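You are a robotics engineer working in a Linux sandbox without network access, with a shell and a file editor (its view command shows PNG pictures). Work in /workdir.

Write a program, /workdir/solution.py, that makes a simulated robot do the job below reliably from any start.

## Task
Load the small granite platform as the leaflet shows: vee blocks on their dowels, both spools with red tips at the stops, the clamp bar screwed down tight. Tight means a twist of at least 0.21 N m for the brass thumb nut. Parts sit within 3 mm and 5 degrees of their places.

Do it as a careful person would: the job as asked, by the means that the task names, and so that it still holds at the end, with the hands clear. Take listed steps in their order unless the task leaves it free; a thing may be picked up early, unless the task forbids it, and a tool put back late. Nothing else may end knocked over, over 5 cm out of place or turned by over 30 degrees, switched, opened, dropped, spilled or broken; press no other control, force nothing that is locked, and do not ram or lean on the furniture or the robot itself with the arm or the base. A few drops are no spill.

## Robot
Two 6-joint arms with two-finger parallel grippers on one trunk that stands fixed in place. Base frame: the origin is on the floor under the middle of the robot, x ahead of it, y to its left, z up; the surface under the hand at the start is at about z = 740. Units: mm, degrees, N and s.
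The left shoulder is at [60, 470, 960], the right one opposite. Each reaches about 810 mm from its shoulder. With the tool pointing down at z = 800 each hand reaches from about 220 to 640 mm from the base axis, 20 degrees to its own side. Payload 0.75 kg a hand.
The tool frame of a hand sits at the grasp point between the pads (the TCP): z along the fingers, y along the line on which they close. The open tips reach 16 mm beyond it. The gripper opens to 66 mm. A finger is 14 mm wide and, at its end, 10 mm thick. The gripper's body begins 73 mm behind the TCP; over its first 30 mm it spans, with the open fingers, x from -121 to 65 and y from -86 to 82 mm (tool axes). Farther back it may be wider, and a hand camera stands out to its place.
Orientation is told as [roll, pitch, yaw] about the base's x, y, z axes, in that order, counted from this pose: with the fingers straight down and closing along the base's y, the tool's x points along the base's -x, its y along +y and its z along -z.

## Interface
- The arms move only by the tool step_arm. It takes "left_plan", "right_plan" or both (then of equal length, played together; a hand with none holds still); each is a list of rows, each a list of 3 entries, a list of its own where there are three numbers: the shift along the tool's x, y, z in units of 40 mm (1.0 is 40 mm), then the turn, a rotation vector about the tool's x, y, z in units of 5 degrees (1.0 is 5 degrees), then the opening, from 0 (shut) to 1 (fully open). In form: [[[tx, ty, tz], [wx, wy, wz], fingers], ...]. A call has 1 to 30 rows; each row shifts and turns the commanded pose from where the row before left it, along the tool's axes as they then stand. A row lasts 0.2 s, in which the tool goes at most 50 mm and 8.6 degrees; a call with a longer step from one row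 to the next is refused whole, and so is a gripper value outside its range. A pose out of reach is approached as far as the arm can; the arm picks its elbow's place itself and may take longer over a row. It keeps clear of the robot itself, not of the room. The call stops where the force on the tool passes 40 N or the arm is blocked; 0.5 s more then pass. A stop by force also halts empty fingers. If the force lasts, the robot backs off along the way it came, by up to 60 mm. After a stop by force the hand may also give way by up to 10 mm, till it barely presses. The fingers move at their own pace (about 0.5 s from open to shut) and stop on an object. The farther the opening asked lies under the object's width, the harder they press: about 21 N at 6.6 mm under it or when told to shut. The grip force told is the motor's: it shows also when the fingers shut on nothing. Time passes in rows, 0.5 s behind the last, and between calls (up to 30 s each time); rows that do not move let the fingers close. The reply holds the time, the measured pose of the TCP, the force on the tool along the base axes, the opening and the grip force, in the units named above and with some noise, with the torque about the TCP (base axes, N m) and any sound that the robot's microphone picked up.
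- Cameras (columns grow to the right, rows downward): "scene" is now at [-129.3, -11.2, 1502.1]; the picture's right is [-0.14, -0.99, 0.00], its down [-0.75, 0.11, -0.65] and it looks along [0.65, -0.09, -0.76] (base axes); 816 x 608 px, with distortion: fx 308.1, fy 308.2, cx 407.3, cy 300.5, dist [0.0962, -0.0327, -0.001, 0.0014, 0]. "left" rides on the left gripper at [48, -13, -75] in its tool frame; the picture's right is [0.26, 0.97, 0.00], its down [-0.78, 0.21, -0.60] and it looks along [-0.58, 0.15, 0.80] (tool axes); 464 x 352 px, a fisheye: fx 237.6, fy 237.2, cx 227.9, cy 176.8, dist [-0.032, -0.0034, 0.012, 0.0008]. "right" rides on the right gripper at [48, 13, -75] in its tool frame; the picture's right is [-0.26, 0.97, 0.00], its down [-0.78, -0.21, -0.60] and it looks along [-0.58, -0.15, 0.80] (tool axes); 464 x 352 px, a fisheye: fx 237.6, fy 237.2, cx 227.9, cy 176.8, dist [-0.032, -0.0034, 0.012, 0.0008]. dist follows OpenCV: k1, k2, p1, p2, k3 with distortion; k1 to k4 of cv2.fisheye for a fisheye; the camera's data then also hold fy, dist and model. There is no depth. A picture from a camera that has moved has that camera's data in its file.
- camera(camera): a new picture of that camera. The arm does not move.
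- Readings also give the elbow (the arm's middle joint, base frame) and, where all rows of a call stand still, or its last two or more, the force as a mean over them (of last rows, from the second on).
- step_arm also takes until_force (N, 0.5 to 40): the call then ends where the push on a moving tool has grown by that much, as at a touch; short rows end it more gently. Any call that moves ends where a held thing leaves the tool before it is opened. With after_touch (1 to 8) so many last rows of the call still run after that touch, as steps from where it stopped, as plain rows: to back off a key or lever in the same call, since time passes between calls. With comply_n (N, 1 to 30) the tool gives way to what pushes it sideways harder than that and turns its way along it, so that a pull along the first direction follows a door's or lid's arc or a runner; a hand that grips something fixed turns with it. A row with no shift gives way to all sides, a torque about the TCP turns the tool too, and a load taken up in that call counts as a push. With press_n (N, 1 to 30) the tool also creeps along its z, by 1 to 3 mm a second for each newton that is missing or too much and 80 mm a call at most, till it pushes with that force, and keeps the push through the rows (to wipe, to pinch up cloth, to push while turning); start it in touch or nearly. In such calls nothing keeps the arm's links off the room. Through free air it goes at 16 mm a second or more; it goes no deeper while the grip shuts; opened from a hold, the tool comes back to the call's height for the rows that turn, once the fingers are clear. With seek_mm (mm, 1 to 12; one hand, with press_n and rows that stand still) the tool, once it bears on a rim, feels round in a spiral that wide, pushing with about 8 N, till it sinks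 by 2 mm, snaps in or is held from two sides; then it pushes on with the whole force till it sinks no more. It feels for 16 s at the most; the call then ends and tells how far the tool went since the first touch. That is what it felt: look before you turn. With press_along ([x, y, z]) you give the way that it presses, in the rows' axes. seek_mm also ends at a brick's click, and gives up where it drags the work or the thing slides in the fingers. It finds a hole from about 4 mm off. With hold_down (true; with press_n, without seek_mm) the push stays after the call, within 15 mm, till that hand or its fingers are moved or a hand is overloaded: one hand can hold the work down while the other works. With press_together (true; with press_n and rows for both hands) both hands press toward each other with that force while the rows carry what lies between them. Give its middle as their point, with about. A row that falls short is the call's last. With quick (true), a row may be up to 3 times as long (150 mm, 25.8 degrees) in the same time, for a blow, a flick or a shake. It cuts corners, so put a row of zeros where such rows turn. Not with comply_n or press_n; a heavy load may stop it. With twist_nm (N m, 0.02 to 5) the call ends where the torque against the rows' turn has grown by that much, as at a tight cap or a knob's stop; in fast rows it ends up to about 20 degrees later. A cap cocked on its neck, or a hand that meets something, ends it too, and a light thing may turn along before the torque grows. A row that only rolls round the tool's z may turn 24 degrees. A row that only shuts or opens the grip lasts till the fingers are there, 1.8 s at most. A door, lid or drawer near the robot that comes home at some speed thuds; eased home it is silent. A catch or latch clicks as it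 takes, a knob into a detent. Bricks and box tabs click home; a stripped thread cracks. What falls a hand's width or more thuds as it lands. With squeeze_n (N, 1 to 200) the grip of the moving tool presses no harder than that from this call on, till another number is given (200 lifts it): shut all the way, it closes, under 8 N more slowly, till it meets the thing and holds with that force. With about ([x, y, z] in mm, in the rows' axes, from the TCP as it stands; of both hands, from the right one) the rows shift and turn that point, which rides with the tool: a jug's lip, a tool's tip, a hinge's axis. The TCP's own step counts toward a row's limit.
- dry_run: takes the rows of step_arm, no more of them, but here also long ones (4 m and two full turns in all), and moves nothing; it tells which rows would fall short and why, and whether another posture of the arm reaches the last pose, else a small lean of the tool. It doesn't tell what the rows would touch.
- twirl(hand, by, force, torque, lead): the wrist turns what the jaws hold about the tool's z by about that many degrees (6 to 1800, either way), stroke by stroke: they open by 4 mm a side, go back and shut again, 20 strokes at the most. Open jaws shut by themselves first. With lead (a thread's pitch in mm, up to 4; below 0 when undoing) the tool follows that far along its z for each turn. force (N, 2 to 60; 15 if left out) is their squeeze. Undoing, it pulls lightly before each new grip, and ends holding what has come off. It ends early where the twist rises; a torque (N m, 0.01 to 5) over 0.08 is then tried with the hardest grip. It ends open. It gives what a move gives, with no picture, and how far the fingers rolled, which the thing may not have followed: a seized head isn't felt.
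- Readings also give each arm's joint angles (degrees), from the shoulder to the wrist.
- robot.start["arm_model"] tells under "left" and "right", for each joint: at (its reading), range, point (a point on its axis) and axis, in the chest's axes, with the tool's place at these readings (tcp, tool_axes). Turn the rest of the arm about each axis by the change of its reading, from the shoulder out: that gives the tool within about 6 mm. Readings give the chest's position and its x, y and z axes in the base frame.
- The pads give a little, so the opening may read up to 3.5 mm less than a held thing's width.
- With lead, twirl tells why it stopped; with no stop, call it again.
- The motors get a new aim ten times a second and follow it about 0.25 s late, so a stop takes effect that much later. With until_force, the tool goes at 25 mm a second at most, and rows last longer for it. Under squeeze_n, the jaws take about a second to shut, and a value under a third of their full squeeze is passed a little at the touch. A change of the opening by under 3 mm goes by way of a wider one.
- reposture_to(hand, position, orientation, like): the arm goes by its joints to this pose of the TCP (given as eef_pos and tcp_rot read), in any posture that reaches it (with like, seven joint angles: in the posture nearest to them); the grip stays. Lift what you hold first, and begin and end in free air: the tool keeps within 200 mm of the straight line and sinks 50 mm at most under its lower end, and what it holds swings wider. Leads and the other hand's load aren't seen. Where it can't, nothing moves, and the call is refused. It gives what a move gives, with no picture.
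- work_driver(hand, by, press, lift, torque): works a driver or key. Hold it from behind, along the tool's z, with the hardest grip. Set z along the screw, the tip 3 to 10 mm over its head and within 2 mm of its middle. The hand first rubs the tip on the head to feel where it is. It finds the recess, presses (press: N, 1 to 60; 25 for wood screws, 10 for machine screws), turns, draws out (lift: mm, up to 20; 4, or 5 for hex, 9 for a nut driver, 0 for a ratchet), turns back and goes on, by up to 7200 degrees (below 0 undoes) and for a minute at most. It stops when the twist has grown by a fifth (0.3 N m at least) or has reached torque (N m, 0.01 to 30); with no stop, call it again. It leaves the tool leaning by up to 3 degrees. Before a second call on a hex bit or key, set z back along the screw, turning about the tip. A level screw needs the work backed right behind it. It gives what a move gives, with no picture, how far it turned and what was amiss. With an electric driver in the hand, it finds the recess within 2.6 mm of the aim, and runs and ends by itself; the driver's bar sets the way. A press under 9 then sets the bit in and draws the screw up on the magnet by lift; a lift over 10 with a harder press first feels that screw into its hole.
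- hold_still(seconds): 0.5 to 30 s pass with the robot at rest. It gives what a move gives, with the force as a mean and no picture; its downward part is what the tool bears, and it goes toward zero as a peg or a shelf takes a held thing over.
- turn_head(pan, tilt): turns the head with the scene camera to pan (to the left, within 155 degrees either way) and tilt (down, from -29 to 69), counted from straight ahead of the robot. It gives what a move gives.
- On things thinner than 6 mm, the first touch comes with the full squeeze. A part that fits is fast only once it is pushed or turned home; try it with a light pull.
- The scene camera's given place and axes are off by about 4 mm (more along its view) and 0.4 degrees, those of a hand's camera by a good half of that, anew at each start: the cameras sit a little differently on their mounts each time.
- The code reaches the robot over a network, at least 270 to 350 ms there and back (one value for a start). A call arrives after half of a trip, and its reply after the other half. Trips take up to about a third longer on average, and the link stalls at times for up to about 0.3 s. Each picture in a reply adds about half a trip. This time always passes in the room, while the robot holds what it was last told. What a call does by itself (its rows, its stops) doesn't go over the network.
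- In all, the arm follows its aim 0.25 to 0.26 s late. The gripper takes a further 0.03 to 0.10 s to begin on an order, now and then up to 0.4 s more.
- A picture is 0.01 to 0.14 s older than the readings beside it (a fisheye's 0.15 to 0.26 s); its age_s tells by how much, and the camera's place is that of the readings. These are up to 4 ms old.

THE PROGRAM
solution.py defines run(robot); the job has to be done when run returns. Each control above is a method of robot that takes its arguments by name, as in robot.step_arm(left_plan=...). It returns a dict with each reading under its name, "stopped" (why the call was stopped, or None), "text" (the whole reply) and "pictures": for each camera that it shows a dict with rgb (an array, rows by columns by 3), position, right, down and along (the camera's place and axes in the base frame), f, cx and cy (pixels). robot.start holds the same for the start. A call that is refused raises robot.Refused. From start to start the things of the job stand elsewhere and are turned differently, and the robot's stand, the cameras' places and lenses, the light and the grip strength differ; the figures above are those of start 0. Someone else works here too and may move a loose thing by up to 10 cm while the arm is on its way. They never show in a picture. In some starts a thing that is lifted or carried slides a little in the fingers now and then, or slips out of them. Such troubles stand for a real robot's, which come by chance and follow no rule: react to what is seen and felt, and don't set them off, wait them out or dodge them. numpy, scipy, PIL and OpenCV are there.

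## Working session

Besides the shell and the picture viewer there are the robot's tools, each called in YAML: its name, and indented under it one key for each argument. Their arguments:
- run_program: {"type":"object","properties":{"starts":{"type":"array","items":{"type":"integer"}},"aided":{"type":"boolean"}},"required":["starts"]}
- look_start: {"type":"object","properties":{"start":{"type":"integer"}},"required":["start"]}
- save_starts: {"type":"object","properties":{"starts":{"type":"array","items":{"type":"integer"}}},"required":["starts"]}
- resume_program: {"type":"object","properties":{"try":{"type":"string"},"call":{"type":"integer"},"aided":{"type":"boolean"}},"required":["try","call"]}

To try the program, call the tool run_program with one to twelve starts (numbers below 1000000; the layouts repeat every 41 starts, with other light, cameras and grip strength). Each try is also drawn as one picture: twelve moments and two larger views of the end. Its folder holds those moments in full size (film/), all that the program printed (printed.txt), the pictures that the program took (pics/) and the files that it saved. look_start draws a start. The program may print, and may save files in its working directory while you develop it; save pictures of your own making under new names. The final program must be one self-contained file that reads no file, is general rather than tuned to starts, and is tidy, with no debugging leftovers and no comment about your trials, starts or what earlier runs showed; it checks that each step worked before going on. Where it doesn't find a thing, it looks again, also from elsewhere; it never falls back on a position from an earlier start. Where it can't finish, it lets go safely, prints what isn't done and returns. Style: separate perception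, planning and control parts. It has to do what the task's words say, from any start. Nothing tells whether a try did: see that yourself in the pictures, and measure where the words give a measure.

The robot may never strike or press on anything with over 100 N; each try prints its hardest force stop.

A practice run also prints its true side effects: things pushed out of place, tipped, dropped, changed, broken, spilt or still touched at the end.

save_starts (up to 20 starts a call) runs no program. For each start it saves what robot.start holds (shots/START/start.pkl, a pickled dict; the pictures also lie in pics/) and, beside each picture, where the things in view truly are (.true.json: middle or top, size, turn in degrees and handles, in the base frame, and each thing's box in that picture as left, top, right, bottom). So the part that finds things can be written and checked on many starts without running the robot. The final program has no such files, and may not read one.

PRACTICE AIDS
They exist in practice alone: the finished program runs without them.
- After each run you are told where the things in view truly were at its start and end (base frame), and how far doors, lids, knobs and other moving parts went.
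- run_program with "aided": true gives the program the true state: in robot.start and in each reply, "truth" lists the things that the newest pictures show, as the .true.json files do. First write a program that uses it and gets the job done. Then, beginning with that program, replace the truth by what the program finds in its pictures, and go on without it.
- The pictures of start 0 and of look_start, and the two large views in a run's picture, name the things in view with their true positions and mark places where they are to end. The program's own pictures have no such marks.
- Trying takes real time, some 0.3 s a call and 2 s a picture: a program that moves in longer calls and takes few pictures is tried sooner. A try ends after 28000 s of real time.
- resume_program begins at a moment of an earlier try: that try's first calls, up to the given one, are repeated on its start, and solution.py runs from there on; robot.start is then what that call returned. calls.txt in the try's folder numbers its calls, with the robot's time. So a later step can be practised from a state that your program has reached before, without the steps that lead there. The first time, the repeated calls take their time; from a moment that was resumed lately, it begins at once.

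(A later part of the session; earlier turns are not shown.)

```bash
cd /workdir && cat src/b_vision.py | head -330
```

```text
# ======================================================================================
# Perception
# ======================================================================================

class Picture:
    """A camera's picture with its lens; `pose` is the camera's place as the robot tells it."""

    def __init__(self, data):
        self.rgb = np.asarray(data['rgb'])[..., :3]
        self.size = np.array(self.rgb.shape[1::-1])
        self.focal = np.array([data['f'], data.get('fy', data['f'])], float)
        self.centre = np.array([data['cx'], data['cy']], float)
        self.fisheye = data.get('model') == 'fisheye'
        self.lens = np.r_[np.asarray(data.get('dist', ()), float), np.zeros(5)][:4 if self.fisheye else 5]
        u, _, v = np.linalg.svd(np.array([data['right'], data['down'], data['along']], float).T)
        self.pose = frame(u @ v, data['position'])
        self.channels = self._channels()

    def _channels(self):
        """Brightness and colour contrasts, after making the bright grey surroundings neutral."""
        rgb = self.rgb.astype(np.float32)
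        some = rgb[::4, ::4].reshape(-1, 3)
        light = some.mean(1)
        plain = some[(light > np.percentile(light, 55)) & (some.max(1) < 252) & (np.ptp(some, axis=1) < 0.3 * light)]
        grey = np.median(plain, axis=0) if len(plain) > 50 else np.full(3, 200.0, np.float32)
        r, g, b = np.moveaxis(rgb * (150 / np.maximum(grey, 20)), -1, 0)
        return {'light': (r + g + b) / 3, 'blue': b - r, 'orange': r - b, 'brass': (r + g) / 2 - b, 'red': r - g}

    def mask(self, paint):
        """The pixels that show a paint."""
        if 'is ' + paint not in self.channels:
            light, warm, red = (cv2.GaussianBlur(self.channels[c], (0, 0), 0.6) for c in ('light', 'orange', 'red'))
            hue = red / np.maximum(warm, 1)
            vivid = warm > 12 + 0.2 * light
            self.channels['is ' + paint] = {'blue': -warm > 11 + 0.19 * light, 'brass': vivid & (hue < 0.42),
                                            'orange': vivid & (hue >= 0.42) & (hue < 0.8),
                                            'red': vivid & (hue >= 0.8)}[paint]
        return self.channels['is ' + paint]

    def pixels(self, points):
        """Where points, given in the camera's frame, are seen."""
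        k = self.lens.tolist()
        if self.fisheye:
            off = np.hypot(points[..., 0], points[..., 1]) + 1e-12
            angle = np.arctan2(off, points[..., 2])
            a2 = angle * angle
            flat = points[..., :2] * (angle * (1 + a2 * (k[0] + a2 * (k[1] + a2 * (k[2] + a2 * k[3])))) / off)[..., None]
        else:
            x, y = (np.clip(points[..., i] / np.maximum(points[..., 2], 1e-3), -1.7, 1.7) for i in (0, 1))
            r2 = x * x + y * y
            gain = 1 + r2 * (k[0] + r2 * (k[1] + r2 * k[4]))
            flat = np.stack([x * gain + 2 * k[2] * x * y + k[3] * (r2 + 2 * x * x),
                             y * gain + k[2] * (r2 + 2 * y * y) + 2 * k[3] * x * y], -1)
        return flat * self.focal.astype(flat.dtype) + self.centre.astype(flat.dtype)

    def rays(self, pixels):
        pixels = np.asarray(pixels, float).reshape(-1, 1, 2)
        matrix = np.array([[self.focal[0], 0, self.centre[0]], [0, self.focal[1], self.centre[1]], [0, 0, 1]])
        undo = cv2.fisheye.undistortPoints if self.fisheye else cv2.undistortPoints
        flat = undo(pixels, matrix, self.lens).reshape(-1, 2)
        return unit(np.c_[flat, np.ones(len(flat))])

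    def shows(self, pixels, border=4):
        inside = ((pixels > border) & (pixels < self.size - 1 - border)).all(-1)
        return inside & (norm(pixels - self.centre, axis=-1) < self.size[0] / 2 - border) if self.fisheye else inside

    def sample(self, image, pixels):
        flat = np.resize(pixels.astype(np.float32), (pixels.size // 512 + 1, 256, 2))
        values = cv2.remap(image, flat, None, cv2.INTER_LINEAR, borderMode=cv2.BORDER_REPLICATE)
        return values.ravel()[:pixels.size // 2].reshape(pixels.shape[:-1])


def cast(bodies, rays):
    """Distance and paint of the first thing on each ray; bodies are (shape, pose in the camera's frame)."""
    depth, paint = np.full(len(rays), np.inf), np.full(len(rays), 'none', dtype='U8')
    for shape, pose in bodies:
        eye, ways = -pose[:3, 3] @ pose[:3, :3], rays @ pose[:3, :3]
        for solid in shape.solids:
            to = solid.middle - eye
            near = np.nonzero(to @ to - (ways @ to) ** 2 <= solid.radius ** 2)[0]
            if not len(near):
                continue
            slope = ways[near] @ solid.planes[:, :3].T
            reach = -(solid.planes[:, :3] @ eye + solid.planes[:, 3]) / np.where(np.abs(slope) < 1e-12, 1e-12, slope)
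            enter = np.where(slope < 0, reach, -np.inf).max(1)
            hit = (enter <= np.where(slope >= 0, reach, np.inf).min(1)) & (enter > 0) & (enter < depth[near])
            depth[near[hit]], paint[near[hit]] = enter[hit], solid.paint
    return depth, paint


def edge_rule(inner, outer):
    """The channel in which an outline shows, the sign of its step (0: either) and the least step."""
    colours = ('blue', 'orange', 'brass', 'red')
    if (inner, outer) == ('brass', 'orange'):
        return 'red', -1, 7
    if inner in colours:
        return inner, 1, 7
    if inner == 'hole':
        return ('blue', -1, 6) if outer == 'blue' else ('light', -1, 8)
    if inner == 'steel' and outer in colours:
        return outer, -1, 7
    if inner == 'steel' and outer in ('plate', 'none'):
        return 'orange', 1, 4
    if outer == 'finger':
        return ('light', 1, 12) if inner == 'steel' else None
    if inner == 'plate' and outer in ('granite', 'side'):
        return 'light', 1, 12
    if outer in ('plate', 'none'):
        if inner in ('black', 'granite', 'pallet', 'finger'):
            return 'light', -1, 14
        if inner in ('post', 'stud', 'dowel'):
            return 'light', 0, 10
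    if inner in ('post', 'stud', 'steel') and outer in ('granite', 'side', 'pallet', 'black'):
        return 'light', 1, 12
    return None


def outline(picture, shape, pose, others, spacing):
    """Points on a shape's visible outlines: in its frame, in the picture, their normals, the paints on both sides."""
    eye = -pose[:3, 3] @ pose[:3, :3]
    front = shape.faces[..., :3] @ eye + shape.faces[..., 3] > 0
    edges = np.nonzero(front[:, 0] != front[:, 1])[0]
    ends = picture.pixels(carry(pose, shape.ends[edges]))
    counts = np.clip(norm(ends[:, 0] - ends[:, 1], axis=1) / spacing + 0.8, 0, 70).astype(int)
    share = (np.arange(counts.sum()) - np.repeat(np.cumsum(counts) - counts, counts) + 0.5) / np.repeat(counts, counts)
    edges = np.repeat(edges, counts)
    along = shape.ends[edges, 1] - shape.ends[edges, 0]
    points = shape.ends[edges, 0] + along * share[:, None]
    seen, along = carry(pose, points), along @ pose[:3, :3].T
    rays, pixels = unit(seen), picture.pixels(seen)
    out = unit(np.cross(seen, along))
    out *= -np.sign((out * carry(pose, shape.inside[edges])).sum(1))[:, None]
    normals = unit(picture.pixels(seen + along * 1e-3) - pixels)[:, ::-1] * [1, -1]
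    normals *= np.sign(((picture.pixels(rays + out * 1e-3) - pixels) * normals).sum(1))[:, None]
    probes = unit(np.concatenate([rays + out * k / picture.focal[0] for k in (0.05, 2.0, -1.2)]))
    depth, paint = (a.reshape(3, -1) for a in cast([(shape, pose)] + list(others), probes))
    inner = shape.paints[edges]
    good = (picture.shows(pixels) & (rays[:, 2] > 0.3) & (depth[0] > norm(seen, axis=1) - 0.7)
            & (paint[0] == paint[1]) & (paint[2] == inner) & (paint[0] != inner))
    good &= np.array([edge_rule(a, b) is not None for a, b in zip(inner, paint[0])], bool)
    return points[good], pixels[good], normals[good], inner[good], paint[0][good]


BLEED = 0.7     # pixels by which blur lets a white face reach into a black one


def find_edges(picture, pixels, normals, inner, outer, reach):
    """How far along each normal the picture shows the expected edge (nan where it does not)."""
    offsets = np.full(len(pixels), np.nan)
    steps = np.arange(-reach - 1.5, reach + 1.6, 0.5)
    places = steps[2:-2]
    for pair in set(zip(inner, outer)):
        channel, sign, least = edge_rule(*pair)
        these = (inner == pair[0]) & (outer == pair[1])
        normal = normals[these][:, None, None]
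        grid = (pixels[these][:, None, None] + normal * steps[:, None, None]
                + normal[..., ::-1] * [1, -1] * np.array([[-1.0], [0], [1]]))
        profile = picture.sample(picture.channels[channel], grid).mean(2)
        drop = profile[:, :-4] - profile[:, 4:]
        drop = drop * sign if sign else np.abs(drop)
        before, peak, after = drop[:, :-2], drop[:, 1:-1], drop[:, 2:]
        merit = np.where((peak >= before) & (peak >= after) & (peak > least),
                         np.sqrt(np.abs(peak)) * (1 - 0.5 * (places[1:-1] / reach) ** 2), 0)
        at = np.arange(len(merit)), merit.argmax(1)
        fine = 0.25 * (before[at] - after[at]) / np.minimum(before[at] - 2 * peak[at] + after[at], -1e-6)
        offsets[these] = np.where(merit[at] > 0, places[1:-1][at[1]] + fine, np.nan)
    inside, outside = (picture.sample(picture.channels['light'], pixels + normals * (np.nan_to_num(offsets) + k)[:, None])
                       for k in (-2, 2))
    return offsets + BLEED * (outside - inside) / (outside + inside + 1)


class Fit:
    """A shape's pose in the camera's frame, fitted to the picture's edges.

    The pose may shift and turn in the frame `pivot`, by about `spread` (three mm, three degrees).
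    Of the `expected` points of the outline, `count`, or that `share`, were found where the fit has it; `doubt` is the spread that is left.
    """

    EDGE_NOISE = 0.6

    def __init__(self, picture, shape, pose, others, pivot, spread, reaches=(8, 5, 3, 2), spacing=3.0):
        spread = np.r_[spread[:3], rad(spread[3:])]
        rest, change = inv(pivot) @ pose, np.zeros(6)
        self.pose, self.share, self.count, self.expected, self.doubt = pose, 0.0, 0, 0, spread
        self.weight = np.zeros((6, 6))
        for reach in reaches:
            points, pixels, normals, inner, outer = outline(picture, shape, self.pose, others, spacing)
            offsets = find_edges(picture, pixels, normals, inner, outer, reach)
            found, self.expected = np.isfinite(offsets), len(offsets)
            if found.sum() < 6:
                self.share = 0.0
                return
            points, normals = carry(rest, points[found]), normals[found]
            aims = pixels[found] + normals * offsets[found, None]
            for scale in reach * np.array([0.6, 0.4, 0.3, 0.25, 0.25]):
                turned = points @ twist(change)[:3, :3].T
                seen = carry(pivot, turned + change[:3])
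                now = picture.pixels(seen)
                misses = ((now - aims) * normals).sum(1)
                slope = np.stack([((picture.pixels(seen + pivot[:3, i] * 0.01) - now) * normals).sum(1) * 100
                                  for i in range(3)], 1)
                slope = np.c_[slope, np.cross(turned, slope)]
                trust = 1 / (1 + (misses / scale) ** 2) ** 1.5 / max(self.EDGE_NOISE, scale) ** 2
                self.weight = slope.T @ (slope * trust[:, None])
                total = self.weight + np.diag(spread ** -2.0)
                change = change - np.linalg.solve(total, slope.T @ (trust * misses) + change / spread ** 2)
            self.pose = pivot @ twist(change) @ rest
            self.count = int((np.abs(misses) < 0.9).sum())
            self.share, self.doubt = self.count / len(found), np.sqrt(np.diag(inv(total)))
        self.change = change


def finger_bodies(mount, opening, shapes=FINGER_COVER):
    """The fingers as their own camera sees them; `mount` is the tool's pose in the camera's frame."""
    return [(shapes[s], mount @ shift(0, s * opening / 2, 0)) for s in (-1, 1)]


def rim(half_x, half_y, z, count=14):
    """Points round a rectangle: near side, far side, right side, left side."""
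    t = np.linspace(-1, 1, count)
    one = np.ones(count)
    return np.concatenate([np.c_[x * half_x, y * half_y, z * one] for x, y in ((-one, t), (one, t), (t, -one), (t, one))])


def grid_of(xs, ys, z):
    return np.stack(np.meshgrid(xs, ys, [z]), -1).reshape(-1, 3)


def search_pattern(picture, bright, dark, cap, places, yaws):
    """The upright pose at which a thing's `bright` points most outshine its `dark` ones, pair by pair."""
    light = cv2.GaussianBlur(picture.channels['light'], (0, 0), 0.8) / 150
    view = inv(picture.pose)

    def best_of(places, yaws):
        seen = carry(view, places).astype(np.float32)[:, None, None]
        arms = [(carry(turn(2, yaw), [bright, dark]) @ view[:3, :3].T).astype(np.float32) for yaw in yaws]
        values = np.array([picture.sample(light, picture.pixels(seen + arm)) for arm in arms])
        scores = np.clip((values[:, :, 0] - values[:, :, 1]) / cap, -1, 1).mean(-1)
        best = np.unravel_index(np.argsort(-scores, axis=None)[:5], scores.shape)
        return [(scores[i, j], places[j], yaws[i]) for i, j in zip(*best)]

    near = np.arange(-8, 8.1, 2)
    score, place, yaw = max((best_of(place + grid_of(near, near, 0), yaw + (yaws[1] - yaws[0]) * np.arange(-3, 4) / 4)[0]
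                             for _, place, yaw in best_of(places, yaws)), key=lambda found: found[0])
    return score, shift(place) @ turn(2, yaw)


def find_platform(picture):
    """The platform's pose in the scene picture: a bright plate on a dark slab. None if it is not there."""
    bright = np.r_[rim(60, 106, 0, 7), rim(104, 150, -62, 7)[:7]]
    dark = np.r_[rim(79, 130, -12, 7), rim(90, 140, -45, 7)[:7]]
    places = grid_of(np.arange(380, 760, 8.0), np.arange(-300, 320, 8.0), PLATE_Z)
    score, pose = search_pattern(picture, bright, dark, 0.6, places, rad(np.arange(-24, 25, 6)))
    seen = inv(picture.pose) @ pose
    fit = Fit(picture, PLATFORM, seen, [], seen, [6, 6, 0.01, 0.01, 0.01, 3], (3, 2, 2))
    return picture.pose @ fit.pose if score > 0.4 and fit.share > 0.3 else None


def find_leaflet(picture, platform):
    """The pose of the leaflet behind the platform; as near as it could stand where it does not show."""
    lean = turn(1, LEAFLET_LEAN)
    face = lean @ shift(0, 0, 152) @ turn(1, np.pi / 2)
    x, y, _ = platform[:3, 3]
    places = grid_of(x + np.arange(90, 260, 6.0), y + np.arange(-240, 240, 6.0), TABLE_Z)
    score, pose = search_pattern(picture, carry(face, rim(148, 206, 0, 9)), carry(face, rim(160, 218, 0, 9)), 0.2,
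                                 places, rad(np.arange(-21, 22, 3)))
    return (pose if score > 0.35 else shift(x + 100, y, TABLE_Z)) @ lean


def find_pallet(picture, platform, spools):
    """The pose of the dark pallet in the scene picture, or None; two `spools` in its pockets tell it best."""
    if len(spools) == 2 and 60 < norm(spools[0].middle - spools[1].middle) < 80:
        a, b = (spool.middle for spool in spools)
        pose = shift(*(a + b)[:2] / 2, TABLE_Z) @ turn(2, np.arctan2(*(a - b)[1::-1]))
        fallback = pose
    else:
        places = grid_of(np.arange(200, platform[0, 3] + 60, 11.0), np.arange(-400, 500, 11.0), TABLE_Z)
        places = places[(np.abs(places - platform[:3, 3])[:, :2] > [120, 180]).any(1)]
        _, pose = search_pattern(picture, rim(90, 62, 17, 7), rim(66, 24, 30, 7), 0.5, places, rad(np.arange(0, 180, 15)))
        fallback = None
    seen = inv(picture.pose) @ pose
    fit = Fit(picture, PALLET, seen, [(PLATFORM, inv(picture.pose) @ platform)], seen,
              [8, 8, 0.01, 0.01, 0.01, 8], (5, 3, 2), 2.0)
    return picture.pose @ fit.pose if fit.share > 0.6 else fallback


def register_platform(picture, shape, guess, mount, others):
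    """Fit the platform in a hand's picture whose camera pose may be several degrees off."""
    coarse = np.stack(np.meshgrid(*(np.arange(0, n, 2.0) for n in picture.size)), -1)
    hidden = np.isfinite(cast(others, picture.rays(coarse))[0]).reshape(coarse.shape[:2]) | ~picture.shows(coarse)
    hidden = cv2.resize(hidden.astype(np.uint8), tuple(picture.size), interpolation=cv2.INTER_NEAREST)
    tone = np.where(cv2.dilate(hidden, np.ones((9, 9))) > 0, 0, np.clip((picture.channels['light'] - 90) / 30, -1, 1))
    tone = cv2.GaussianBlur(tone.astype(np.float32), (0, 0), 2)
    points = carry(inv(mount) @ guess, np.r_[rim(62, 109, 0), rim(79, 128, -12), rim(100, 162, -12)])
    signs = np.repeat([1.0, -1.0, 0.5], len(points) // 3)
    spread = np.r_[7, 7, 7, rad([3.5] * 3)]
    tries = np.random.default_rng(0).normal(size=(6000, 6))
    moved = np.einsum('nij,kj->nki', Rotation.from_rotvec(tries[:, 3:] * spread[3:]).as_matrix(), points)
    pixels = picture.pixels(carry(mount, moved + (tries * spread)[:, None, :3]))
    score = (picture.sample(tone, pixels) * picture.shows(pixels) * signs).mean(1) - 0.002 * (tries ** 2).sum(1)
    fits = []
    for k in np.argsort(-score)[:6]:
        start = mount @ twist(tries[k] * spread) @ inv(mount) @ guess
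        fits.append(Fit(picture, shape, start, others, mount, [10, 10, 10, 4, 4, 4], (10, 7, 5, 3, 2), 4.0))
        if fits[-1].share > 0.75:
            break
    return max(fits, key=lambda fit: fit.share)


def find_mount(picture, tool, opening):
    """The tool's pose in its camera's frame, set right by where the picture shows the fingertips."""
    told = inv(picture.pose) @ tool
    fingers = Shape([(corners * [1, s, 1] + [0, s * opening / 2, 0], 'finger')
                     for s in (-1, 1) for corners in finger_pieces()])
    fit = Fit(picture, fingers, told, [], frame(told[:3, :3]), [2.5] * 3 + [0.3] * 3, (20, 14, 8, 5, 3, 2), 4.0)
    return shift(carry(fit.pose, PAD) - carry(told, PAD)) @ told if fit.share > 0.4 else None


class Patch:
    """The picture round one spot, straightened, with the pixels of one paint at +1, hidden ones at 0, others at -1."""

    def __init__(self, picture, camera, spot, kind, others):
        self.kind, self.eye = kind, camera[:3, 3]
        self.half, distance = 56, norm(spot - self.eye)
        self.focal = distance * self.half / (1.9 * kind.radius + 14)
        ahead = unit(carry(inv(camera), spot))
        straight = least_turn([0, 0, 1.0], ahead)
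        self.camera = camera @ straight
```

```bash
cd /workdir && cat src/b_vision.py | tail -n +331; cat dev/trace.py dev/guard.py dev/lib.py dev/ed.py
```

```text
        steps = np.arange(-self.half, self.half + 1) / self.focal
        rays = unit(carry(straight, grid_of(steps, steps, 1.0)))
        pixels = picture.pixels(rays)
        paint = picture.sample(picture.mask(kind.paint).astype(np.float32), pixels) * 2 - 1
        hidden = ~picture.shows(pixels, 0) | (cast(others, rays)[0] < distance - 0.6 * kind.radius)
        self.image = np.where(hidden & (paint < 0), 0, paint).reshape(len(steps), -1).astype(np.float32)

    def pixels(self, points):
        seen = carry(inv(self.camera), points)
        return seen[..., :2] / seen[..., 2:] * self.focal + self.half

    def match(self, pose):
        """Slide the part's silhouette over the patch's middle; gives the agreement and the pose that is moved there."""
        drawn = np.zeros(self.image.shape, np.uint8)
        solids = [s for s in self.kind.shape.solids if s.paint != 'hole']
        for solid in sorted(solids, key=lambda s: -norm(carry(pose, s.middle) - self.eye)):
            hull = cv2.convexHull((self.pixels(carry(pose, solid.corners)) * 16).astype(np.int32))
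            cv2.fillConvexPoly(drawn, hull, int(solid.paint == self.kind.paint), cv2.LINE_8, 4)
        if not drawn.any():
            return 0.0, pose
        ring = cv2.dilate(drawn, np.ones((9, 9))) - drawn
        x, y, w, h = cv2.boundingRect(drawn + ring)
        pattern = (drawn / drawn.sum() - ring / ring.sum())[y:y + h, x:x + w].astype(np.float32) / 2
        scores = cv2.matchTemplate(self.image, pattern, cv2.TM_CCORR)
        covering = np.pad(drawn + ring, 2 * self.half)[3 * self.half + y::-1, 3 * self.half + x::-1]
        _, score, _, (u, v) = cv2.minMaxLoc(scores * covering[:scores.shape[0], :scores.shape[1]])
        middle = carry(pose, self.kind.middle)
        ray = self.camera[:3, :3] @ np.r_[self.pixels(middle) + [u - x, v - y] - self.half, self.focal]
        return score, shift(self.eye + ray * (middle[2] - self.eye[2]) / ray[2] - middle) @ pose


def fit_part(picture, camera, part, others, spread, reaches=(8, 5, 3, 2)):
    """Fit a part's pose, which may shift and turn about its middle along the room's axes."""
    seen = inv(camera)
    return Fit(picture, part.kind.shape, seen @ part.pose, others, seen @ shift(part.middle), spread, reaches, 2.0)


def paint_rays(picture, camera, kind):
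    """The rays, in the room, to the blobs of a part's paint; the largest blob comes first."""
    _, _, stats, centres = cv2.connectedComponentsWithStats(picture.mask(kind.paint).astype(np.uint8))
    rays = []
    for area, centre in sorted(zip(stats[1:, cv2.CC_STAT_AREA], map(tuple, centres[1:])), reverse=True)[:30]:
        ray = camera[:3, :3] @ picture.rays(centre)[0]
        distance = (camera[2, 3] - TABLE_Z) / max(-ray[2], 1e-6)
        if distance < 1600 and area >= max(8, 70 * (picture.focal[0] / distance) ** 2):
            rays.append(ray)
    return rays


def at_height(camera, ray, z):
    return camera[:3, 3] + ray * (z - camera[2, 3]) / ray[2]


def match_part(picture, camera, kind, ray, stand, others):
    """The agreement and pose of a part that shows on a ray and lies as `stand` does, but for its place and yaw."""
    spot = at_height(camera, ray, carry(stand, kind.mark)[2])
    patch = Patch(picture, camera, spot, kind, others)
    axial = kind.round and abs(stand[2, 2]) > 0.99
    poses = [turn(2, yaw) @ stand for yaw in rad(np.arange(0, 1 if axial else 360, 10 if kind is BAR else 15))]
    pose = max((patch.match(shift(spot - carry(pose, kind.mark)) @ pose) for pose in poses), key=lambda m: m[0])[1]
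    return max((patch.match(turned_about(pose, turn(2, yaw), carry(pose, kind.middle)))
                for yaw in rad([0] if axial else [-6, -3, 0, 3, 6])), key=lambda m: m[0])


def stands_on(room, camera, kind, ray):
    """The ways in which a part that shows on a ray may lie, each with a handicap for the less usual ones."""
    stands = []
    for floor in (TABLE_Z, PLATE_Z, PLATE_Z - 12):
        spot = at_height(camera, ray, floor + 12)
        if room.in_work_area(spot) and floor in room.floors(spot, 20):
            stands += [(shift(0, 0, floor) @ rest, 0.06 * (k > 0) + 0.08 * (floor > TABLE_Z))
                       for k, rest in enumerate(kind.rests[:1] if kind is SPOOL else kind.rests)]
    tip = at_height(camera, ray, POCKET_Z + 85)
    if kind is SPOOL and room.in_work_area(tip) and TABLE_Z in room.floors(tip, -20):
        stands.append((shift(0, 0, POCKET_Z + 50), 0.0))
    return stands


def is_borne(room, part):
    """Whether a part that seems to lie on the platform has its middle over it."""
    return not part.on_platform or max(room.floors(part.middle, 0), default=TABLE_Z) > TABLE_Z


def meets(part, camera, ray):
    """Whether a ray in the room passes within a few millimetres of a part."""
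    ahead = ray * norm(part.middle - camera[:3, 3])
    rays = unit(ahead + carry(least_turn([0, 0, 1.0], ray), grid_of([-4, 0, 4], [-4, 0, 4], 0)))
    return np.isfinite(cast([(part.kind.shape, shift(-camera[:3, 3]) @ part.pose)], rays)[0]).any()


def is_hidden(part, camera, others):
    """Whether other things cover much of a part."""
    corners = carry(inv(camera) @ part.pose, part.kind.shape.corners[::3])
    return (cast(others, unit(corners))[0] < norm(corners, axis=1) - 5).mean() > 0.25


def find_parts(picture, camera, room, kind, others, near=None):
    """The loose parts of one kind in a picture, all or those within 130 mm of a point; the clearest comes first."""
    found = []
    for ray in paint_rays(picture, camera, kind):
        taken = [part for _, part in found] + [part for part in room.seated.values() if part.kind is kind]
        if near is not None and norm(np.cross(near - camera[:3, 3], ray)) > 130:
            continue
        if any(meets(part, camera, ray) for part in taken):
            continue
        matches = [(match_part(picture, camera, kind, ray, stand, others), handicap)
                   for stand, handicap in stands_on(room, camera, kind, ray)]
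        matches = sorted(((score - handicap, pose) for (score, pose), handicap in matches if is_borne(room, Part(kind, pose))),
                         key=lambda m: -m[0])
        if matches and matches[0][0] > 0.5:
            part = Part(kind, matches[0][1], [pose for score, pose in matches[1:3] if score > matches[0][0] - 0.15])
            if kind is SPOOL and abs(part.pose[2, 2]) < 0.5:
                part.lookalikes.append(turned_about(part.pose, turn(2, np.pi), part.mark))
            if kind is BAR:
                part.lookalikes += [part.pose @ shift(x, 0, 0) for x in (-45, -30, -15, 15, 30, 45)]
            if all(norm(part.mark - other.mark) > 17 for other in taken):
                found.append((matches[0][0], part))
    missing = sum(seat.kind is kind and seat not in room.seated for seat in SEATS)
    return [part for _, part in sorted(found, key=lambda match: -match[0])[:missing]]


class Calibration:
    """Where one hand truly is. The joints' offsets and the arm's place are learnt from views of the platform."""

    SPREAD = np.r_[rad([1.5] * 6), 7, 7, 5, 1, 1, 1, rad([0.4] * 3)]
    SCATTER = np.diag(np.r_[[0.8] * 3, rad([0.25] * 3)] ** 2)
    DRIFT = np.diag(np.r_[[3.0] * 3, rad([0.8] * 3)] ** 2)

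    def __init__(self, model, told, mount):
        self.model, self.told, self.mount = model, told, mount
        self.errors, self.views = np.zeros(15), []
        self.local = np.eye(4)      # what the newest view adds; it holds only near that view

    def tool(self, q):
        return shift(self.errors[6:9]) @ self.model.pose(q + self.errors[:6]) @ twist(self.errors[9:]) @ self.local

    def joints(self, tools):
        """The readings at which the tool truly has these poses, and the reach left over."""
        q, left = self.model.solve(shift(-self.errors[6:9]) @ tools @ inv(twist(self.errors[9:]) @ self.local))
        return q - self.errors[:6], left

    def learn(self, q, tool, weight, lasting):
        self.local = np.eye(4)
        noise = inv(weight + np.eye(6) * 1e-6)
        if lasting:
            self.views = self.views[:6] + self.views[6:][-30:] + [(q, tool, inv(noise + self.SCATTER))]
            for _ in range(3):
                total, pull = np.diag(self.SPREAD ** -2.0), -self.errors / self.SPREAD ** 2
                for at, seen, trust in self.views:
                    now = self.tool(at)
                    miss = untwist(inv(now) @ seen)
                    slope = np.c_[self.model.jacobian(at), np.r_[now[:3, :3].T, np.zeros((3, 3))], np.eye(6)]
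                    trust = trust / np.sqrt(1 + miss @ trust @ miss / 20)
                    total, pull = total + slope.T @ trust @ slope, pull + slope.T @ trust @ miss
                self.errors = self.errors + np.linalg.solve(total, pull)
        self.local = twist(self.DRIFT @ np.linalg.solve(self.DRIFT + noise, untwist(inv(self.tool(q)) @ tool)))


class Sight:
    """A picture of a hand's camera, with the hand's pose at that moment."""

    def __init__(self, picture, calibration, opening, room):
        self.picture, self.calibration, self.room = picture, calibration, room
        self.q = calibration.model.solve(picture.pose @ calibration.told)[0]
        self.covers = finger_bodies(calibration.mount, opening)

    @property
    def tool(self):
        return self.calibration.tool(self.q)

    @property
    def camera(self):
        return self.tool @ inv(self.calibration.mount)

    def locate_hand(self, lasting=True):
        """Set the hand's pose right by the platform; tells whether the platform showed well enough."""
        mount, guess = self.calibration.mount, inv(self.camera) @ self.room.platform
        shape, others = self.room.landmark, self.covers + self.room.bodies(self.camera, landmark=False)
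        if self.calibration.views:
            fits = [Fit(self.picture, shape, guess, others, mount, [4, 4, 4, 1.2, 1.2, 1.2], reaches)
                    for reaches in ((5, 3, 2), (12, 8, 5, 3, 2))]
            fit = max(fits, key=lambda fit: fit.count)
        if not self.calibration.views or fit.share < 0.6:
            fit = register_platform(self.picture, shape, guess, mount, others)
        if fit.share < 0.6 or fit.count < 40:
            return False
        self.calibration.learn(self.q, self.room.platform @ inv(fit.pose) @ mount, fit.weight, lasting)
        return True

    def measure(self, part, spread, poses=None):
        """The best fit of a part, from its pose or from each of several; the fit's pose is made the room's."""
        others = self.covers + self.room.bodies(self.camera, without=part)
        scale = self.picture.focal[0] / norm(part.middle - self.camera[:3, 3])
        wide = float(np.clip(1.2 * spread[0] * scale, 5, 14))
        fits = [fit_part(self.picture, self.camera, Part(part.kind, pose), others, spread, reaches)
                for pose in poses or [part.pose] for reaches in ((4, 3, 2), (wide, 0.6 * wide, 3, 2))]
        fit = max(fits, key=lambda fit: fit.share)
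        fit.pose = self.camera @ fit.pose
        return fit

    def check_seat(self, seat):
        """The fit of the part in a seat, and whether it sits right; None where too little of it shows to tell."""
        part = self.room.seated[seat]
        fit = self.measure(part, [2, 2, 3, 2, 2, 2])
        off = offset(fit.pose, part.pose)
        across = inv(part.pose)[:2, :3] @ off[3:] if seat.kind.round else off[3:]
        right = (fit.share > seat.kind.least_share and norm(off[:2]) < 2.3 and -3.5 < off[2] < 2.5 + 2 * (seat.kind is NUT)
                 and norm(across) < rad(4))
        note('  seat', seat.name, round(fit.share, 2), fit.count, fit.expected, off[:3], deg(off[3:]), fit.doubt[:3], right)
        return fit, right if fit.expected >= 30 else None

    def measure_held(self, kind, gripped):
        """The pose in the tool's frame of the part between the fingers, and whether it has left the pose `gripped`."""
        mount = self.calibration.mount
        others = self.covers + self.room.bodies(self.camera)

        def fit_from(pose, spread):
            fits = (Fit(self.picture, kind.shape, mount @ pose, others, mount @ shift(PAD), spread, reaches, 2.5)
                    for reaches in ((4, 3, 2), (12, 8, 5, 3, 2)))
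            return max(fits, key=lambda fit: fit.share)

        best = steady = fit_from(gripped, [2, 1, 2, 0.6, 2, 2])
        for angle in (0, -12, 12, -25, 25, -45, 45):
            for x, z in ((0, 0), (0, 5), (5, 0), (-5, 0)):
                if best.share < 0.8:
                    fit = fit_from(shift(x, 0, z) @ turned_about(gripped, turn(1, rad(angle)), PAD), [3, 1.5, 3, 3, 8, 6])
                    best = fit if fit.share > best.share + 0.05 else best
        if best.share < kind.least_share or best.count < 25:
            return None, True
        self.covers = self.covers + [(kind.shape, best.pose)]
        return inv(mount) @ best.pose, best is not steady

import pickle as _pickle, sys as _sys2, types as _types, io as _io
np.set_printoptions(precision=1,suppress=True,linewidth=220)
_L=[None,0,None]
_log=open('log.txt','w')
def note(*w):
    print('[%d %s]'%(_L[1],_L[0].readings.get('clock') if _L[0] else ''),*w,file=_log,flush=True)
def say(*w):
    note(*w);print('[%d %s]'%(_L[1],_L[0].readings.get('clock') if _L[0] else ''),*w,flush=True)
_call=Link.call
def _counted(self,name,**a):
    _L[0]=self;_L[1]+=1
    r=_call(self,name,**a)
    if name=='camera':
        Image.fromarray(np.asarray(r['pictures'][a['camera']]['rgb'])[...,:3]).save('c%04d_%s.jpg'%(_L[1],a['camera']),quality=92)
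    else:
        for s in SIDES:
            if s+'_plan' in a or a.get('hand')==s:
                note('      .',name,s,len(a.get(s+'_plan',())),np.array(r[s+'_eef_pos']),'F',np.array(r[s+'_ft_force']),'T',np.array(r[s+'_ft_torque'])*10,'o',r[s+'_opening'],r[s+'_grasp_force'],r['stopped'] or '',r.get('sound') or '')
    return r
from PIL import Image
Link.call=_counted
def _shared():
    return list(KINDS)+list(SEATS)+[k.shape for k in KINDS]
def _module():
    m=_types.ModuleType(__name__);m.__dict__.update(globals());_sys2.modules[__name__]=m
def checkpoint(state,tag=''):
    _module();link=_L[0];sh=_shared()
    class P(_pickle.Pickler):
        def persistent_id(s,o):
            if o is link.robot: return 'robot'
            for i,x in enumerate(sh):
                if o is x: return i
    pics=link.readings.pop('pictures',None)
    with open('ck_%d.pkl'%_L[1],'wb') as f: P(f).dump((link,state))
    note('CHECKPOINT',tag)
def restore(robot,run,call):
    _module();sh=_shared()
    class U(_pickle.Unpickler):
        def persistent_load(s,i): return robot if i=='robot' else sh[i]
    link,state=U(open('/workdir/runs/%s/ck_%d.pkl'%(run,call),'rb')).load()
    _L[0],_L[1]=link,call
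    link.readings.update(robot.start)
    return state


import os as _os, sys as _sys, threading as _threading, time as _time, traceback as _traceback
_plain_run = run


def run(robot):
    def _bite():
        print('WATCHDOG', flush=True)
        for f in _sys._current_frames().values():
            print(''.join(_traceback.format_stack(f)[-6:]), flush=True)
        _os._exit(3)
    dog = _threading.Timer(globals().get('LIMIT', 900), _bite)
    dog.daemon = True
    dog.start()
    t0 = _time.time()
    try:
        _plain_run(robot)
    finally:
        dog.cancel()
        print('real', round(_time.time() - t0), 'cpu', round(_time.process_time()), flush=True)
import glob,json,pickle,time,sys,os
from PIL import Image
exec(''.join(open(f).read() for f in sorted(glob.glob('/workdir/src/*.py'))))
np.set_printoptions(precision=2,suppress=True,linewidth=220)
def loadpic(f):
    d=json.load(open(f[:-4]+'.json'));d['rgb']=np.array(Image.open(f).convert('RGB'));return Picture(d)
def draw(pic,bodies,scale=2,rot=True,img=None):
    im=cv2.resize(np.ascontiguousarray(pic.rgb),None,fx=scale,fy=scale,interpolation=cv2.INTER_CUBIC)
    for i,(sh,pose) in enumerate(bodies):
        pts,px,nr,a,b=outline(pic,sh,pose,bodies[:i]+bodies[i+1:],2.5)
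        for p in px: cv2.circle(im,tuple(np.round((p+.5)*scale-.5).astype(int).tolist()),0 if scale<3 else 1,[(255,0,255),(0,255,0),(255,255,0),(0,255,255)][i%4],-1)
    return im[::-1,::-1].copy() if rot else im
def sheet(ims,cols,out='/workdir/pics/m.png'):
    h=max(i.shape[0] for i in ims);w=max(i.shape[1] for i in ims)
    W=np.zeros((h*((len(ims)+cols-1)//cols),w*cols,3),np.uint8)
    for k,i in enumerate(ims): W[(k//cols)*h:(k//cols)*h+i.shape[0],(k%cols)*w:(k%cols)*w+i.shape[1]]=i
    Image.fromarray(W).save(out)
def load_ck(run,call):
    sys.modules['<run_path>']=sys.modules['__main__'];sh=list(KINDS)+list(SEATS)+[k.shape for k in KINDS]
    class U(pickle.Unpickler):
        def persistent_load(s,i): return None if i=='robot' else sh[i]
    return U(open('/workdir/runs/%s/ck_%d.pkl'%(run,call),'rb')).load()[1]
def pic_of(run,call):
    """the picture of a camera call"""
    calls=[l.split() for l in open(f'/workdir/runs/{run}/calls.txt')];k=sum(c[-1]=='camera' for c in calls[:call])
    fs=[f for f in sorted(glob.glob(f'/workdir/runs/{run}/pics/*.png'),key=lambda f:int(os.path.basename(f).split('_')[0])) if not os.path.basename(f).startswith('000')]
    return loadpic(fs[k-1])
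def sub(f,a,b):
    f='/workdir/src/'+f;s=open(f).read();assert a in s,(f,a);open(f,'w').write(s.replace(a,b))
def cut(f,a,b,new):
    """replace from marker a up to (not including) marker b (None: the end)"""
    f='/workdir/src/'+f;s=open(f).read();i=s.index(a);j=len(s) if b is None else s.index(b,i+1);open(f,'w').write(s[:i]+new+s[j:])
G,V,P,C,S,J='a_geometry.py','b_vision.py','c_planning.py','d_control.py','e_skills.py','f_job.py'
```

```bash
cd /workdir && cat dev/exp2.py; cat runs/024_start12/printed.txt | cut -c1-220 | head -80
```

```text
LIMIT=2500
def run(robot):
    job=restore(robot,'023_start12',503)
    nut=job.room.seated[SEATS[-2]]
    hand,sweep=plan_strokes(job.room,job.hands,nut);job.use(hand)
    S=shift(nut.pose[0,3],nut.pose[1,3],PLATE_Z+BAR_TOP);g=sweep[min(len(sweep)-1,max(5,len(sweep)//2))]
    hand.travel(hand.joints(backed_off(S@g,45)));hand.set_fingers(NUT_OPENING);hand.look().locate_hand()
    hand.settle(backed_off(S@g,18),2.5);hand.look()
    def yaw(): return [x['yaw'] for x in _T.get('last',[]) if 'nut' in x['name'] and abs(x['centre'][1]-S[1,3])<30]
    def tell(*w): say(*w,'nut',yaw(),'hand %.1f'%deg(offset(hand.tool,S@g)[5]),'Tz %.2f'%hand.reading('ft_torque')[2],hand.opening,hand.reading('grasp_force'))
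    def at(a,dz=0): return shift(0,0,dz)@turned_about(S@g,turn(2,rad(a)),S[:3,3])
    def stroke(a,b,step,dz=0,**o):
        hand.take_stock();hand.follow(hand.joints(at(a,dz)),20);hand.settle(at(a,dz),1.6);hand.take_stock();hand.close_on(30);tell('  gripped')
        rows=[r for x in np.linspace(a,b,int(round(abs(b-a)/step))+1)[1:] for r in hand.rows_to(hand.joints(at(x,dz)),stride=3)]
        st=hand.send(rows,quick=True,**o);tell('stroke',a,b,step,dz,o,st and st[:60])
        hand.relax();hand.set_fingers(NUT_OPENING)
    hand.settle(S@g,2.0);tell('begin')
    for step in (6,12,24): stroke(12,-12,step)
    stroke(-15,21,12)
    for step in (2,6,12,24,24): stroke(18,-18 if step==2 else -6,step)
    stroke(-15,21,12)
    stroke(18,-18,3,twist_nm=0.21)
    stroke(18,-18,3,twist_nm=0.3)
    for step in (6,12,24): stroke(12,-12,step,-5)
    stroke(-15,21,12)
    for T in (0.05,0.21,0.3,0.6):
        hand.take_stock();hand.follow(hand.joints(at(15)),20);hand.settle(at(15),1.6)
        r=job.link.call('twirl',hand=hand.side,by=60,torque=T,lead=1.25,force=30);hand.start_afresh();tell('twirl',T,r['text'][:300]);hand.set_fingers(NUT_OPENING)
[511 1232.0] begin nut [32.0] hand 0.1 Tz 0.05 39.9 0.1
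[515 1237.3]   gripped nut [32.0] hand 11.8 Tz -0.12 28.6 21.3
[516 1239.0] stroke 12 -12 6 0 {} None nut [32.0] hand -11.3 Tz 0.04 28.5 20.9
[521 1245.8]   gripped nut [32.0] hand 12.1 Tz -0.06 28.9 21.5
[522 1247.0] stroke 12 -12 12 0 {} None nut [32.0] hand -11.1 Tz 0.15 28.5 20.9
[526 1253.5]   gripped nut [32.0] hand 11.9 Tz -0.02 28.7 21.9
[527 1254.6] stroke 12 -12 24 0 {} None nut [31.0] hand -10.7 Tz 0.09 28.8 21.6
[531 1259.6]   gripped nut [31.0] hand -15.0 Tz -0.05 28.9 21.1
[532 1261.0] stroke -15 21 12 0 {} None nut [32.0] hand 20.6 Tz -0.10 28.1 19.2
[536 1267.3]   gripped nut [32.0] hand 18.0 Tz 0.02 29.2 21.5
[537 1271.8] stroke 18 -18 2 0 {} None nut [31.0] hand -17.2 Tz 0.21 28.2 19.4
[541 1278.0]   gripped nut [31.0] hand 17.7 Tz 0.01 29.3 21.7
[542 1279.7] stroke 18 -6 6 0 {} None nut [31.0] hand -4.7 Tz 0.29 28.9 20.9
[546 1285.2]   gripped nut [31.0] hand 18.0 Tz -0.03 29.3 21.8
[547 1286.4] stroke 18 -6 12 0 {} None nut [31.0] hand -4.6 Tz 0.31 29.2 21.0
[551 1293.2]   gripped nut [31.0] hand 18.3 Tz 0.02 29.2 21.6
[552 1294.3] stroke 18 -6 24 0 {} None nut [31.0] hand -4.3 Tz 0.25 29.1 21.7
[556 1300.2]   gripped nut [31.0] hand 18.1 Tz -0.01 29.2 21.3
[557 1301.3] stroke 18 -6 24 0 {} None nut [31.0] hand -4.2 Tz 0.31 29.2 21.5
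[562 1307.7]   gripped nut [31.0] hand -15.1 Tz -0.03 29.2 21.7
[563 1309.2] stroke -15 21 12 0 {} None nut [31.0] hand 20.8 Tz -0.10 27.3 17.9
[567 1315.0]   gripped nut [31.0] hand 17.6 Tz -0.05 28.9 22.2
[568 1318.3] stroke 18 -18 3 0 {'twist_nm': 0.21} stopped in row 7 (left hand): the torque grew by the amount  nut [31.0] hand 1.8 Tz -0.17 28.6 21.9
[573 1325.1]   gripped nut [31.0] hand 17.8 Tz -0.02 28.9 22.0
[574 1330.0] stroke 18 -18 3 0 {'twist_nm': 0.3} None nut [30.0] hand -16.8 Tz 0.22 28.5 19.5
[578 1336.3]   gripped nut [30.0] hand 12.0 Tz 0.01 28.8 21.6
[579 1338.1] stroke 12 -12 6 -5 {} None nut [30.0] hand -10.4 Tz 0.29 28.8 22.0
[583 1343.9]   gripped nut [30.0] hand 12.3 Tz -0.01 29.4 21.6
[584 1345.1] stroke 12 -12 12 -5 {} None nut [29.0] hand -10.4 Tz 0.30 29.1 21.6
[588 1350.9]   gripped nut [29.0] hand 12.2 Tz 0.01 28.9 21.1
[589 1351.9] stroke 12 -12 24 -5 {} None nut [29.0] hand -10.0 Tz 0.24 29.5 22.0
[593 1357.2]   gripped nut [29.0] hand -15.0 Tz 0.05 29.2 22.2
[594 1358.8] stroke -15 21 12 0 {} None nut [29.0] hand 21.0 Tz -0.12 27.3 17.6
[599 1375.8] twirl 0.05 clock: 1375.8
left_eef_pos: [547.7, 197.9, 891.2]
left_tcp_rot: [0.3, -1.1, 31.2]
left_ft_force: [-11.0, 5.6, -2.0]
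left_mean force: [-9.8, 5.24, -2.22]
left_ft_torque: [-0.13, -0.17, -0.02]
left_opening: 45.7
left_grasp_force: 0.1
left_joint angles: [29.6, 46.7, 0.0, 49.4, -1.1, 83.7, 60.8]
left_el nut [29.0] hand -11.6 Tz -0.02 45.7 0.1
[604 1394.5] twirl 0.21 clock: 1394.5
left_eef_pos: [549.5, 197.4, 892.9]
left_tcp_rot: [0.3, -1.3, 14.2]
left_ft_force: [-6.4, 4.1, -2.0]
left_mean force: [-5.99, 3.26, -1.58]
left_ft_torque: [-0.13, -0.2, 0.01]
left_opening: 45.3
left_grasp_force: 0.1
left_joint angles: [29.5, 46.7, 0.0, 48.9, -1.1, 83.7, 43.8]
left_elbo nut [29.0] hand -28.6 Tz 0.01 45.3 0.1
[607 1411.5] twirl 0.3 clock: 1411.5
left_eef_pos: [549.7, 197.4, 892.4]
left_tcp_rot: [0.9, -1.8, 11.4]
left_ft_force: [-5.1, 3.4, -1.8]
left_mean force: [-5.77, 3.33, -1.67]
left_ft_torque: [-0.14, -0.19, -0.01]
left_opening: 45.7
left_grasp_force: 0.0
left_joint angles: [29.8, 46.7, 0.0, 49.1, -1.8, 83.4, 41.4]
left_el nut [29.0] hand -31.4 Tz -0.01 45.7 0.0
[610 1433.4] twirl 0.6 clock: 1433.4
left_eef_pos: [559.3, 194.5, 886.8]
left_tcp_rot: [2.3, -0.4, -29.3]
left_ft_force: [4.4, -2.4, 1.2]
left_mean force: [5.88, -4.36, 0.83]
left_ft_torque: [-0.14, -0.16, -0.02]
left_opening: 45.6
left_grasp_force: 0.0
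left_joint angles: [29.7, 50.5, 0.0, 43.0, -2.4, 86.2, 0.5]
left_elbo nut [29.0] hand -72.2 Tz -0.02 45.6 0.0
real 293 cpu 6
```

```bash
cd /workdir && for s in 0 13 7 10; do echo == $s; cat runs/023_start$s/printed.txt | cut -c1-160 | head -40; done
```

```text
== 0
setback: the right hand stopped: stopped in row 4 (right hand): the held thing left the tool; the commanded pose is now the measured one
setback: no grip on the vee block was found
setback: no grip on the vee block was found
setback: no grip on the vee block was found
setback: no grip on the vee block was found
setback: no grip on the vee block was found
setback: no grip on the vee block was found
setback: no grip on the vee block was found
setback: no grip on the vee block was found
setback: no grip on the vee block was found
not done: the far left vee block is not in place; the far right vee block is not in place; the near left vee block is not in place; the near right vee block is 
real 388 cpu 108
== 13
[50 124.7] filled far left vee block
[79 203.6] filled far right vee block
setback: the left hand stopped: stopped in row 6 (left hand): the held thing left the tool; the commanded pose is now the measured one
setback: the vee block is not where it was
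setback: the vee block is not in the fingers
setback: the vee block does not get to its seat
setback: the vee block does not get to its seat
setback: the vee block does not get to its seat
setback: the vee block does not get to its seat
setback: the vee block does not get to its seat
[670 1366.0] filled near left vee block
setback: no grip on the vee block was found
setback: no grip on the vee block was found
not done: the near right vee block is not in place; the left spool is not in place; the right spool is not in place; the clamp bar is not in place; the left thu
real 2188 cpu 398
== 7
[49 102.8] filled far left vee block
[83 167.8] filled far right vee block
[114 220.1] filled near left vee block
[142 280.5] filled near right vee block
[197 418.3] filled left spool
[246 533.5] filled right spool
setback: the grip on the clamp bar is not as planned
setback: the left hand does not get to its place
setback: the left hand met something: stopped in row 3 (left hand): the force on the tool passed its limit at 40 N (the readings are from after the stop); the c
setback: the grip on the clamp bar is not as planned
setback: no grip on the clamp bar was found
setback: no grip on the clamp bar was found
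setback: no grip on the clamp bar was found
setback: no grip on the clamp bar was found
setback: no grip on the clamp bar was found
setback: no grip on the clamp bar was found
not done: the clamp bar is not in place; the left thumb nut is not in place; the right thumb nut is not in place
real 1724 cpu 382
== 10
[45 95.7] filled far left vee block
[80 160.9] filled far right vee block
[106 206.4] filled near left vee block
[132 253.7] filled near right vee block
setback: the spool is not in the fingers
setback: the spool is not in the fingers
[217 441.2] filled left spool
setback: the spool is not in the fingers
setback: the spool is not in the fingers
setback: the spool is not in the fingers
setback: the spool is not in the fingers
setback: the spool is not in the fingers
setback: the spool is not in the fingers
setback: the spool is not in the fingers
[372 776.9] filled right spool
[409 845.9] filled clamp bar
[517 1096.4] filled left thumb nut
[551 1231.6] tight left thumb nut
setback: the thumb nut does not go on
not done: the right thumb nut is not in place
real 2198 cpu 305
```

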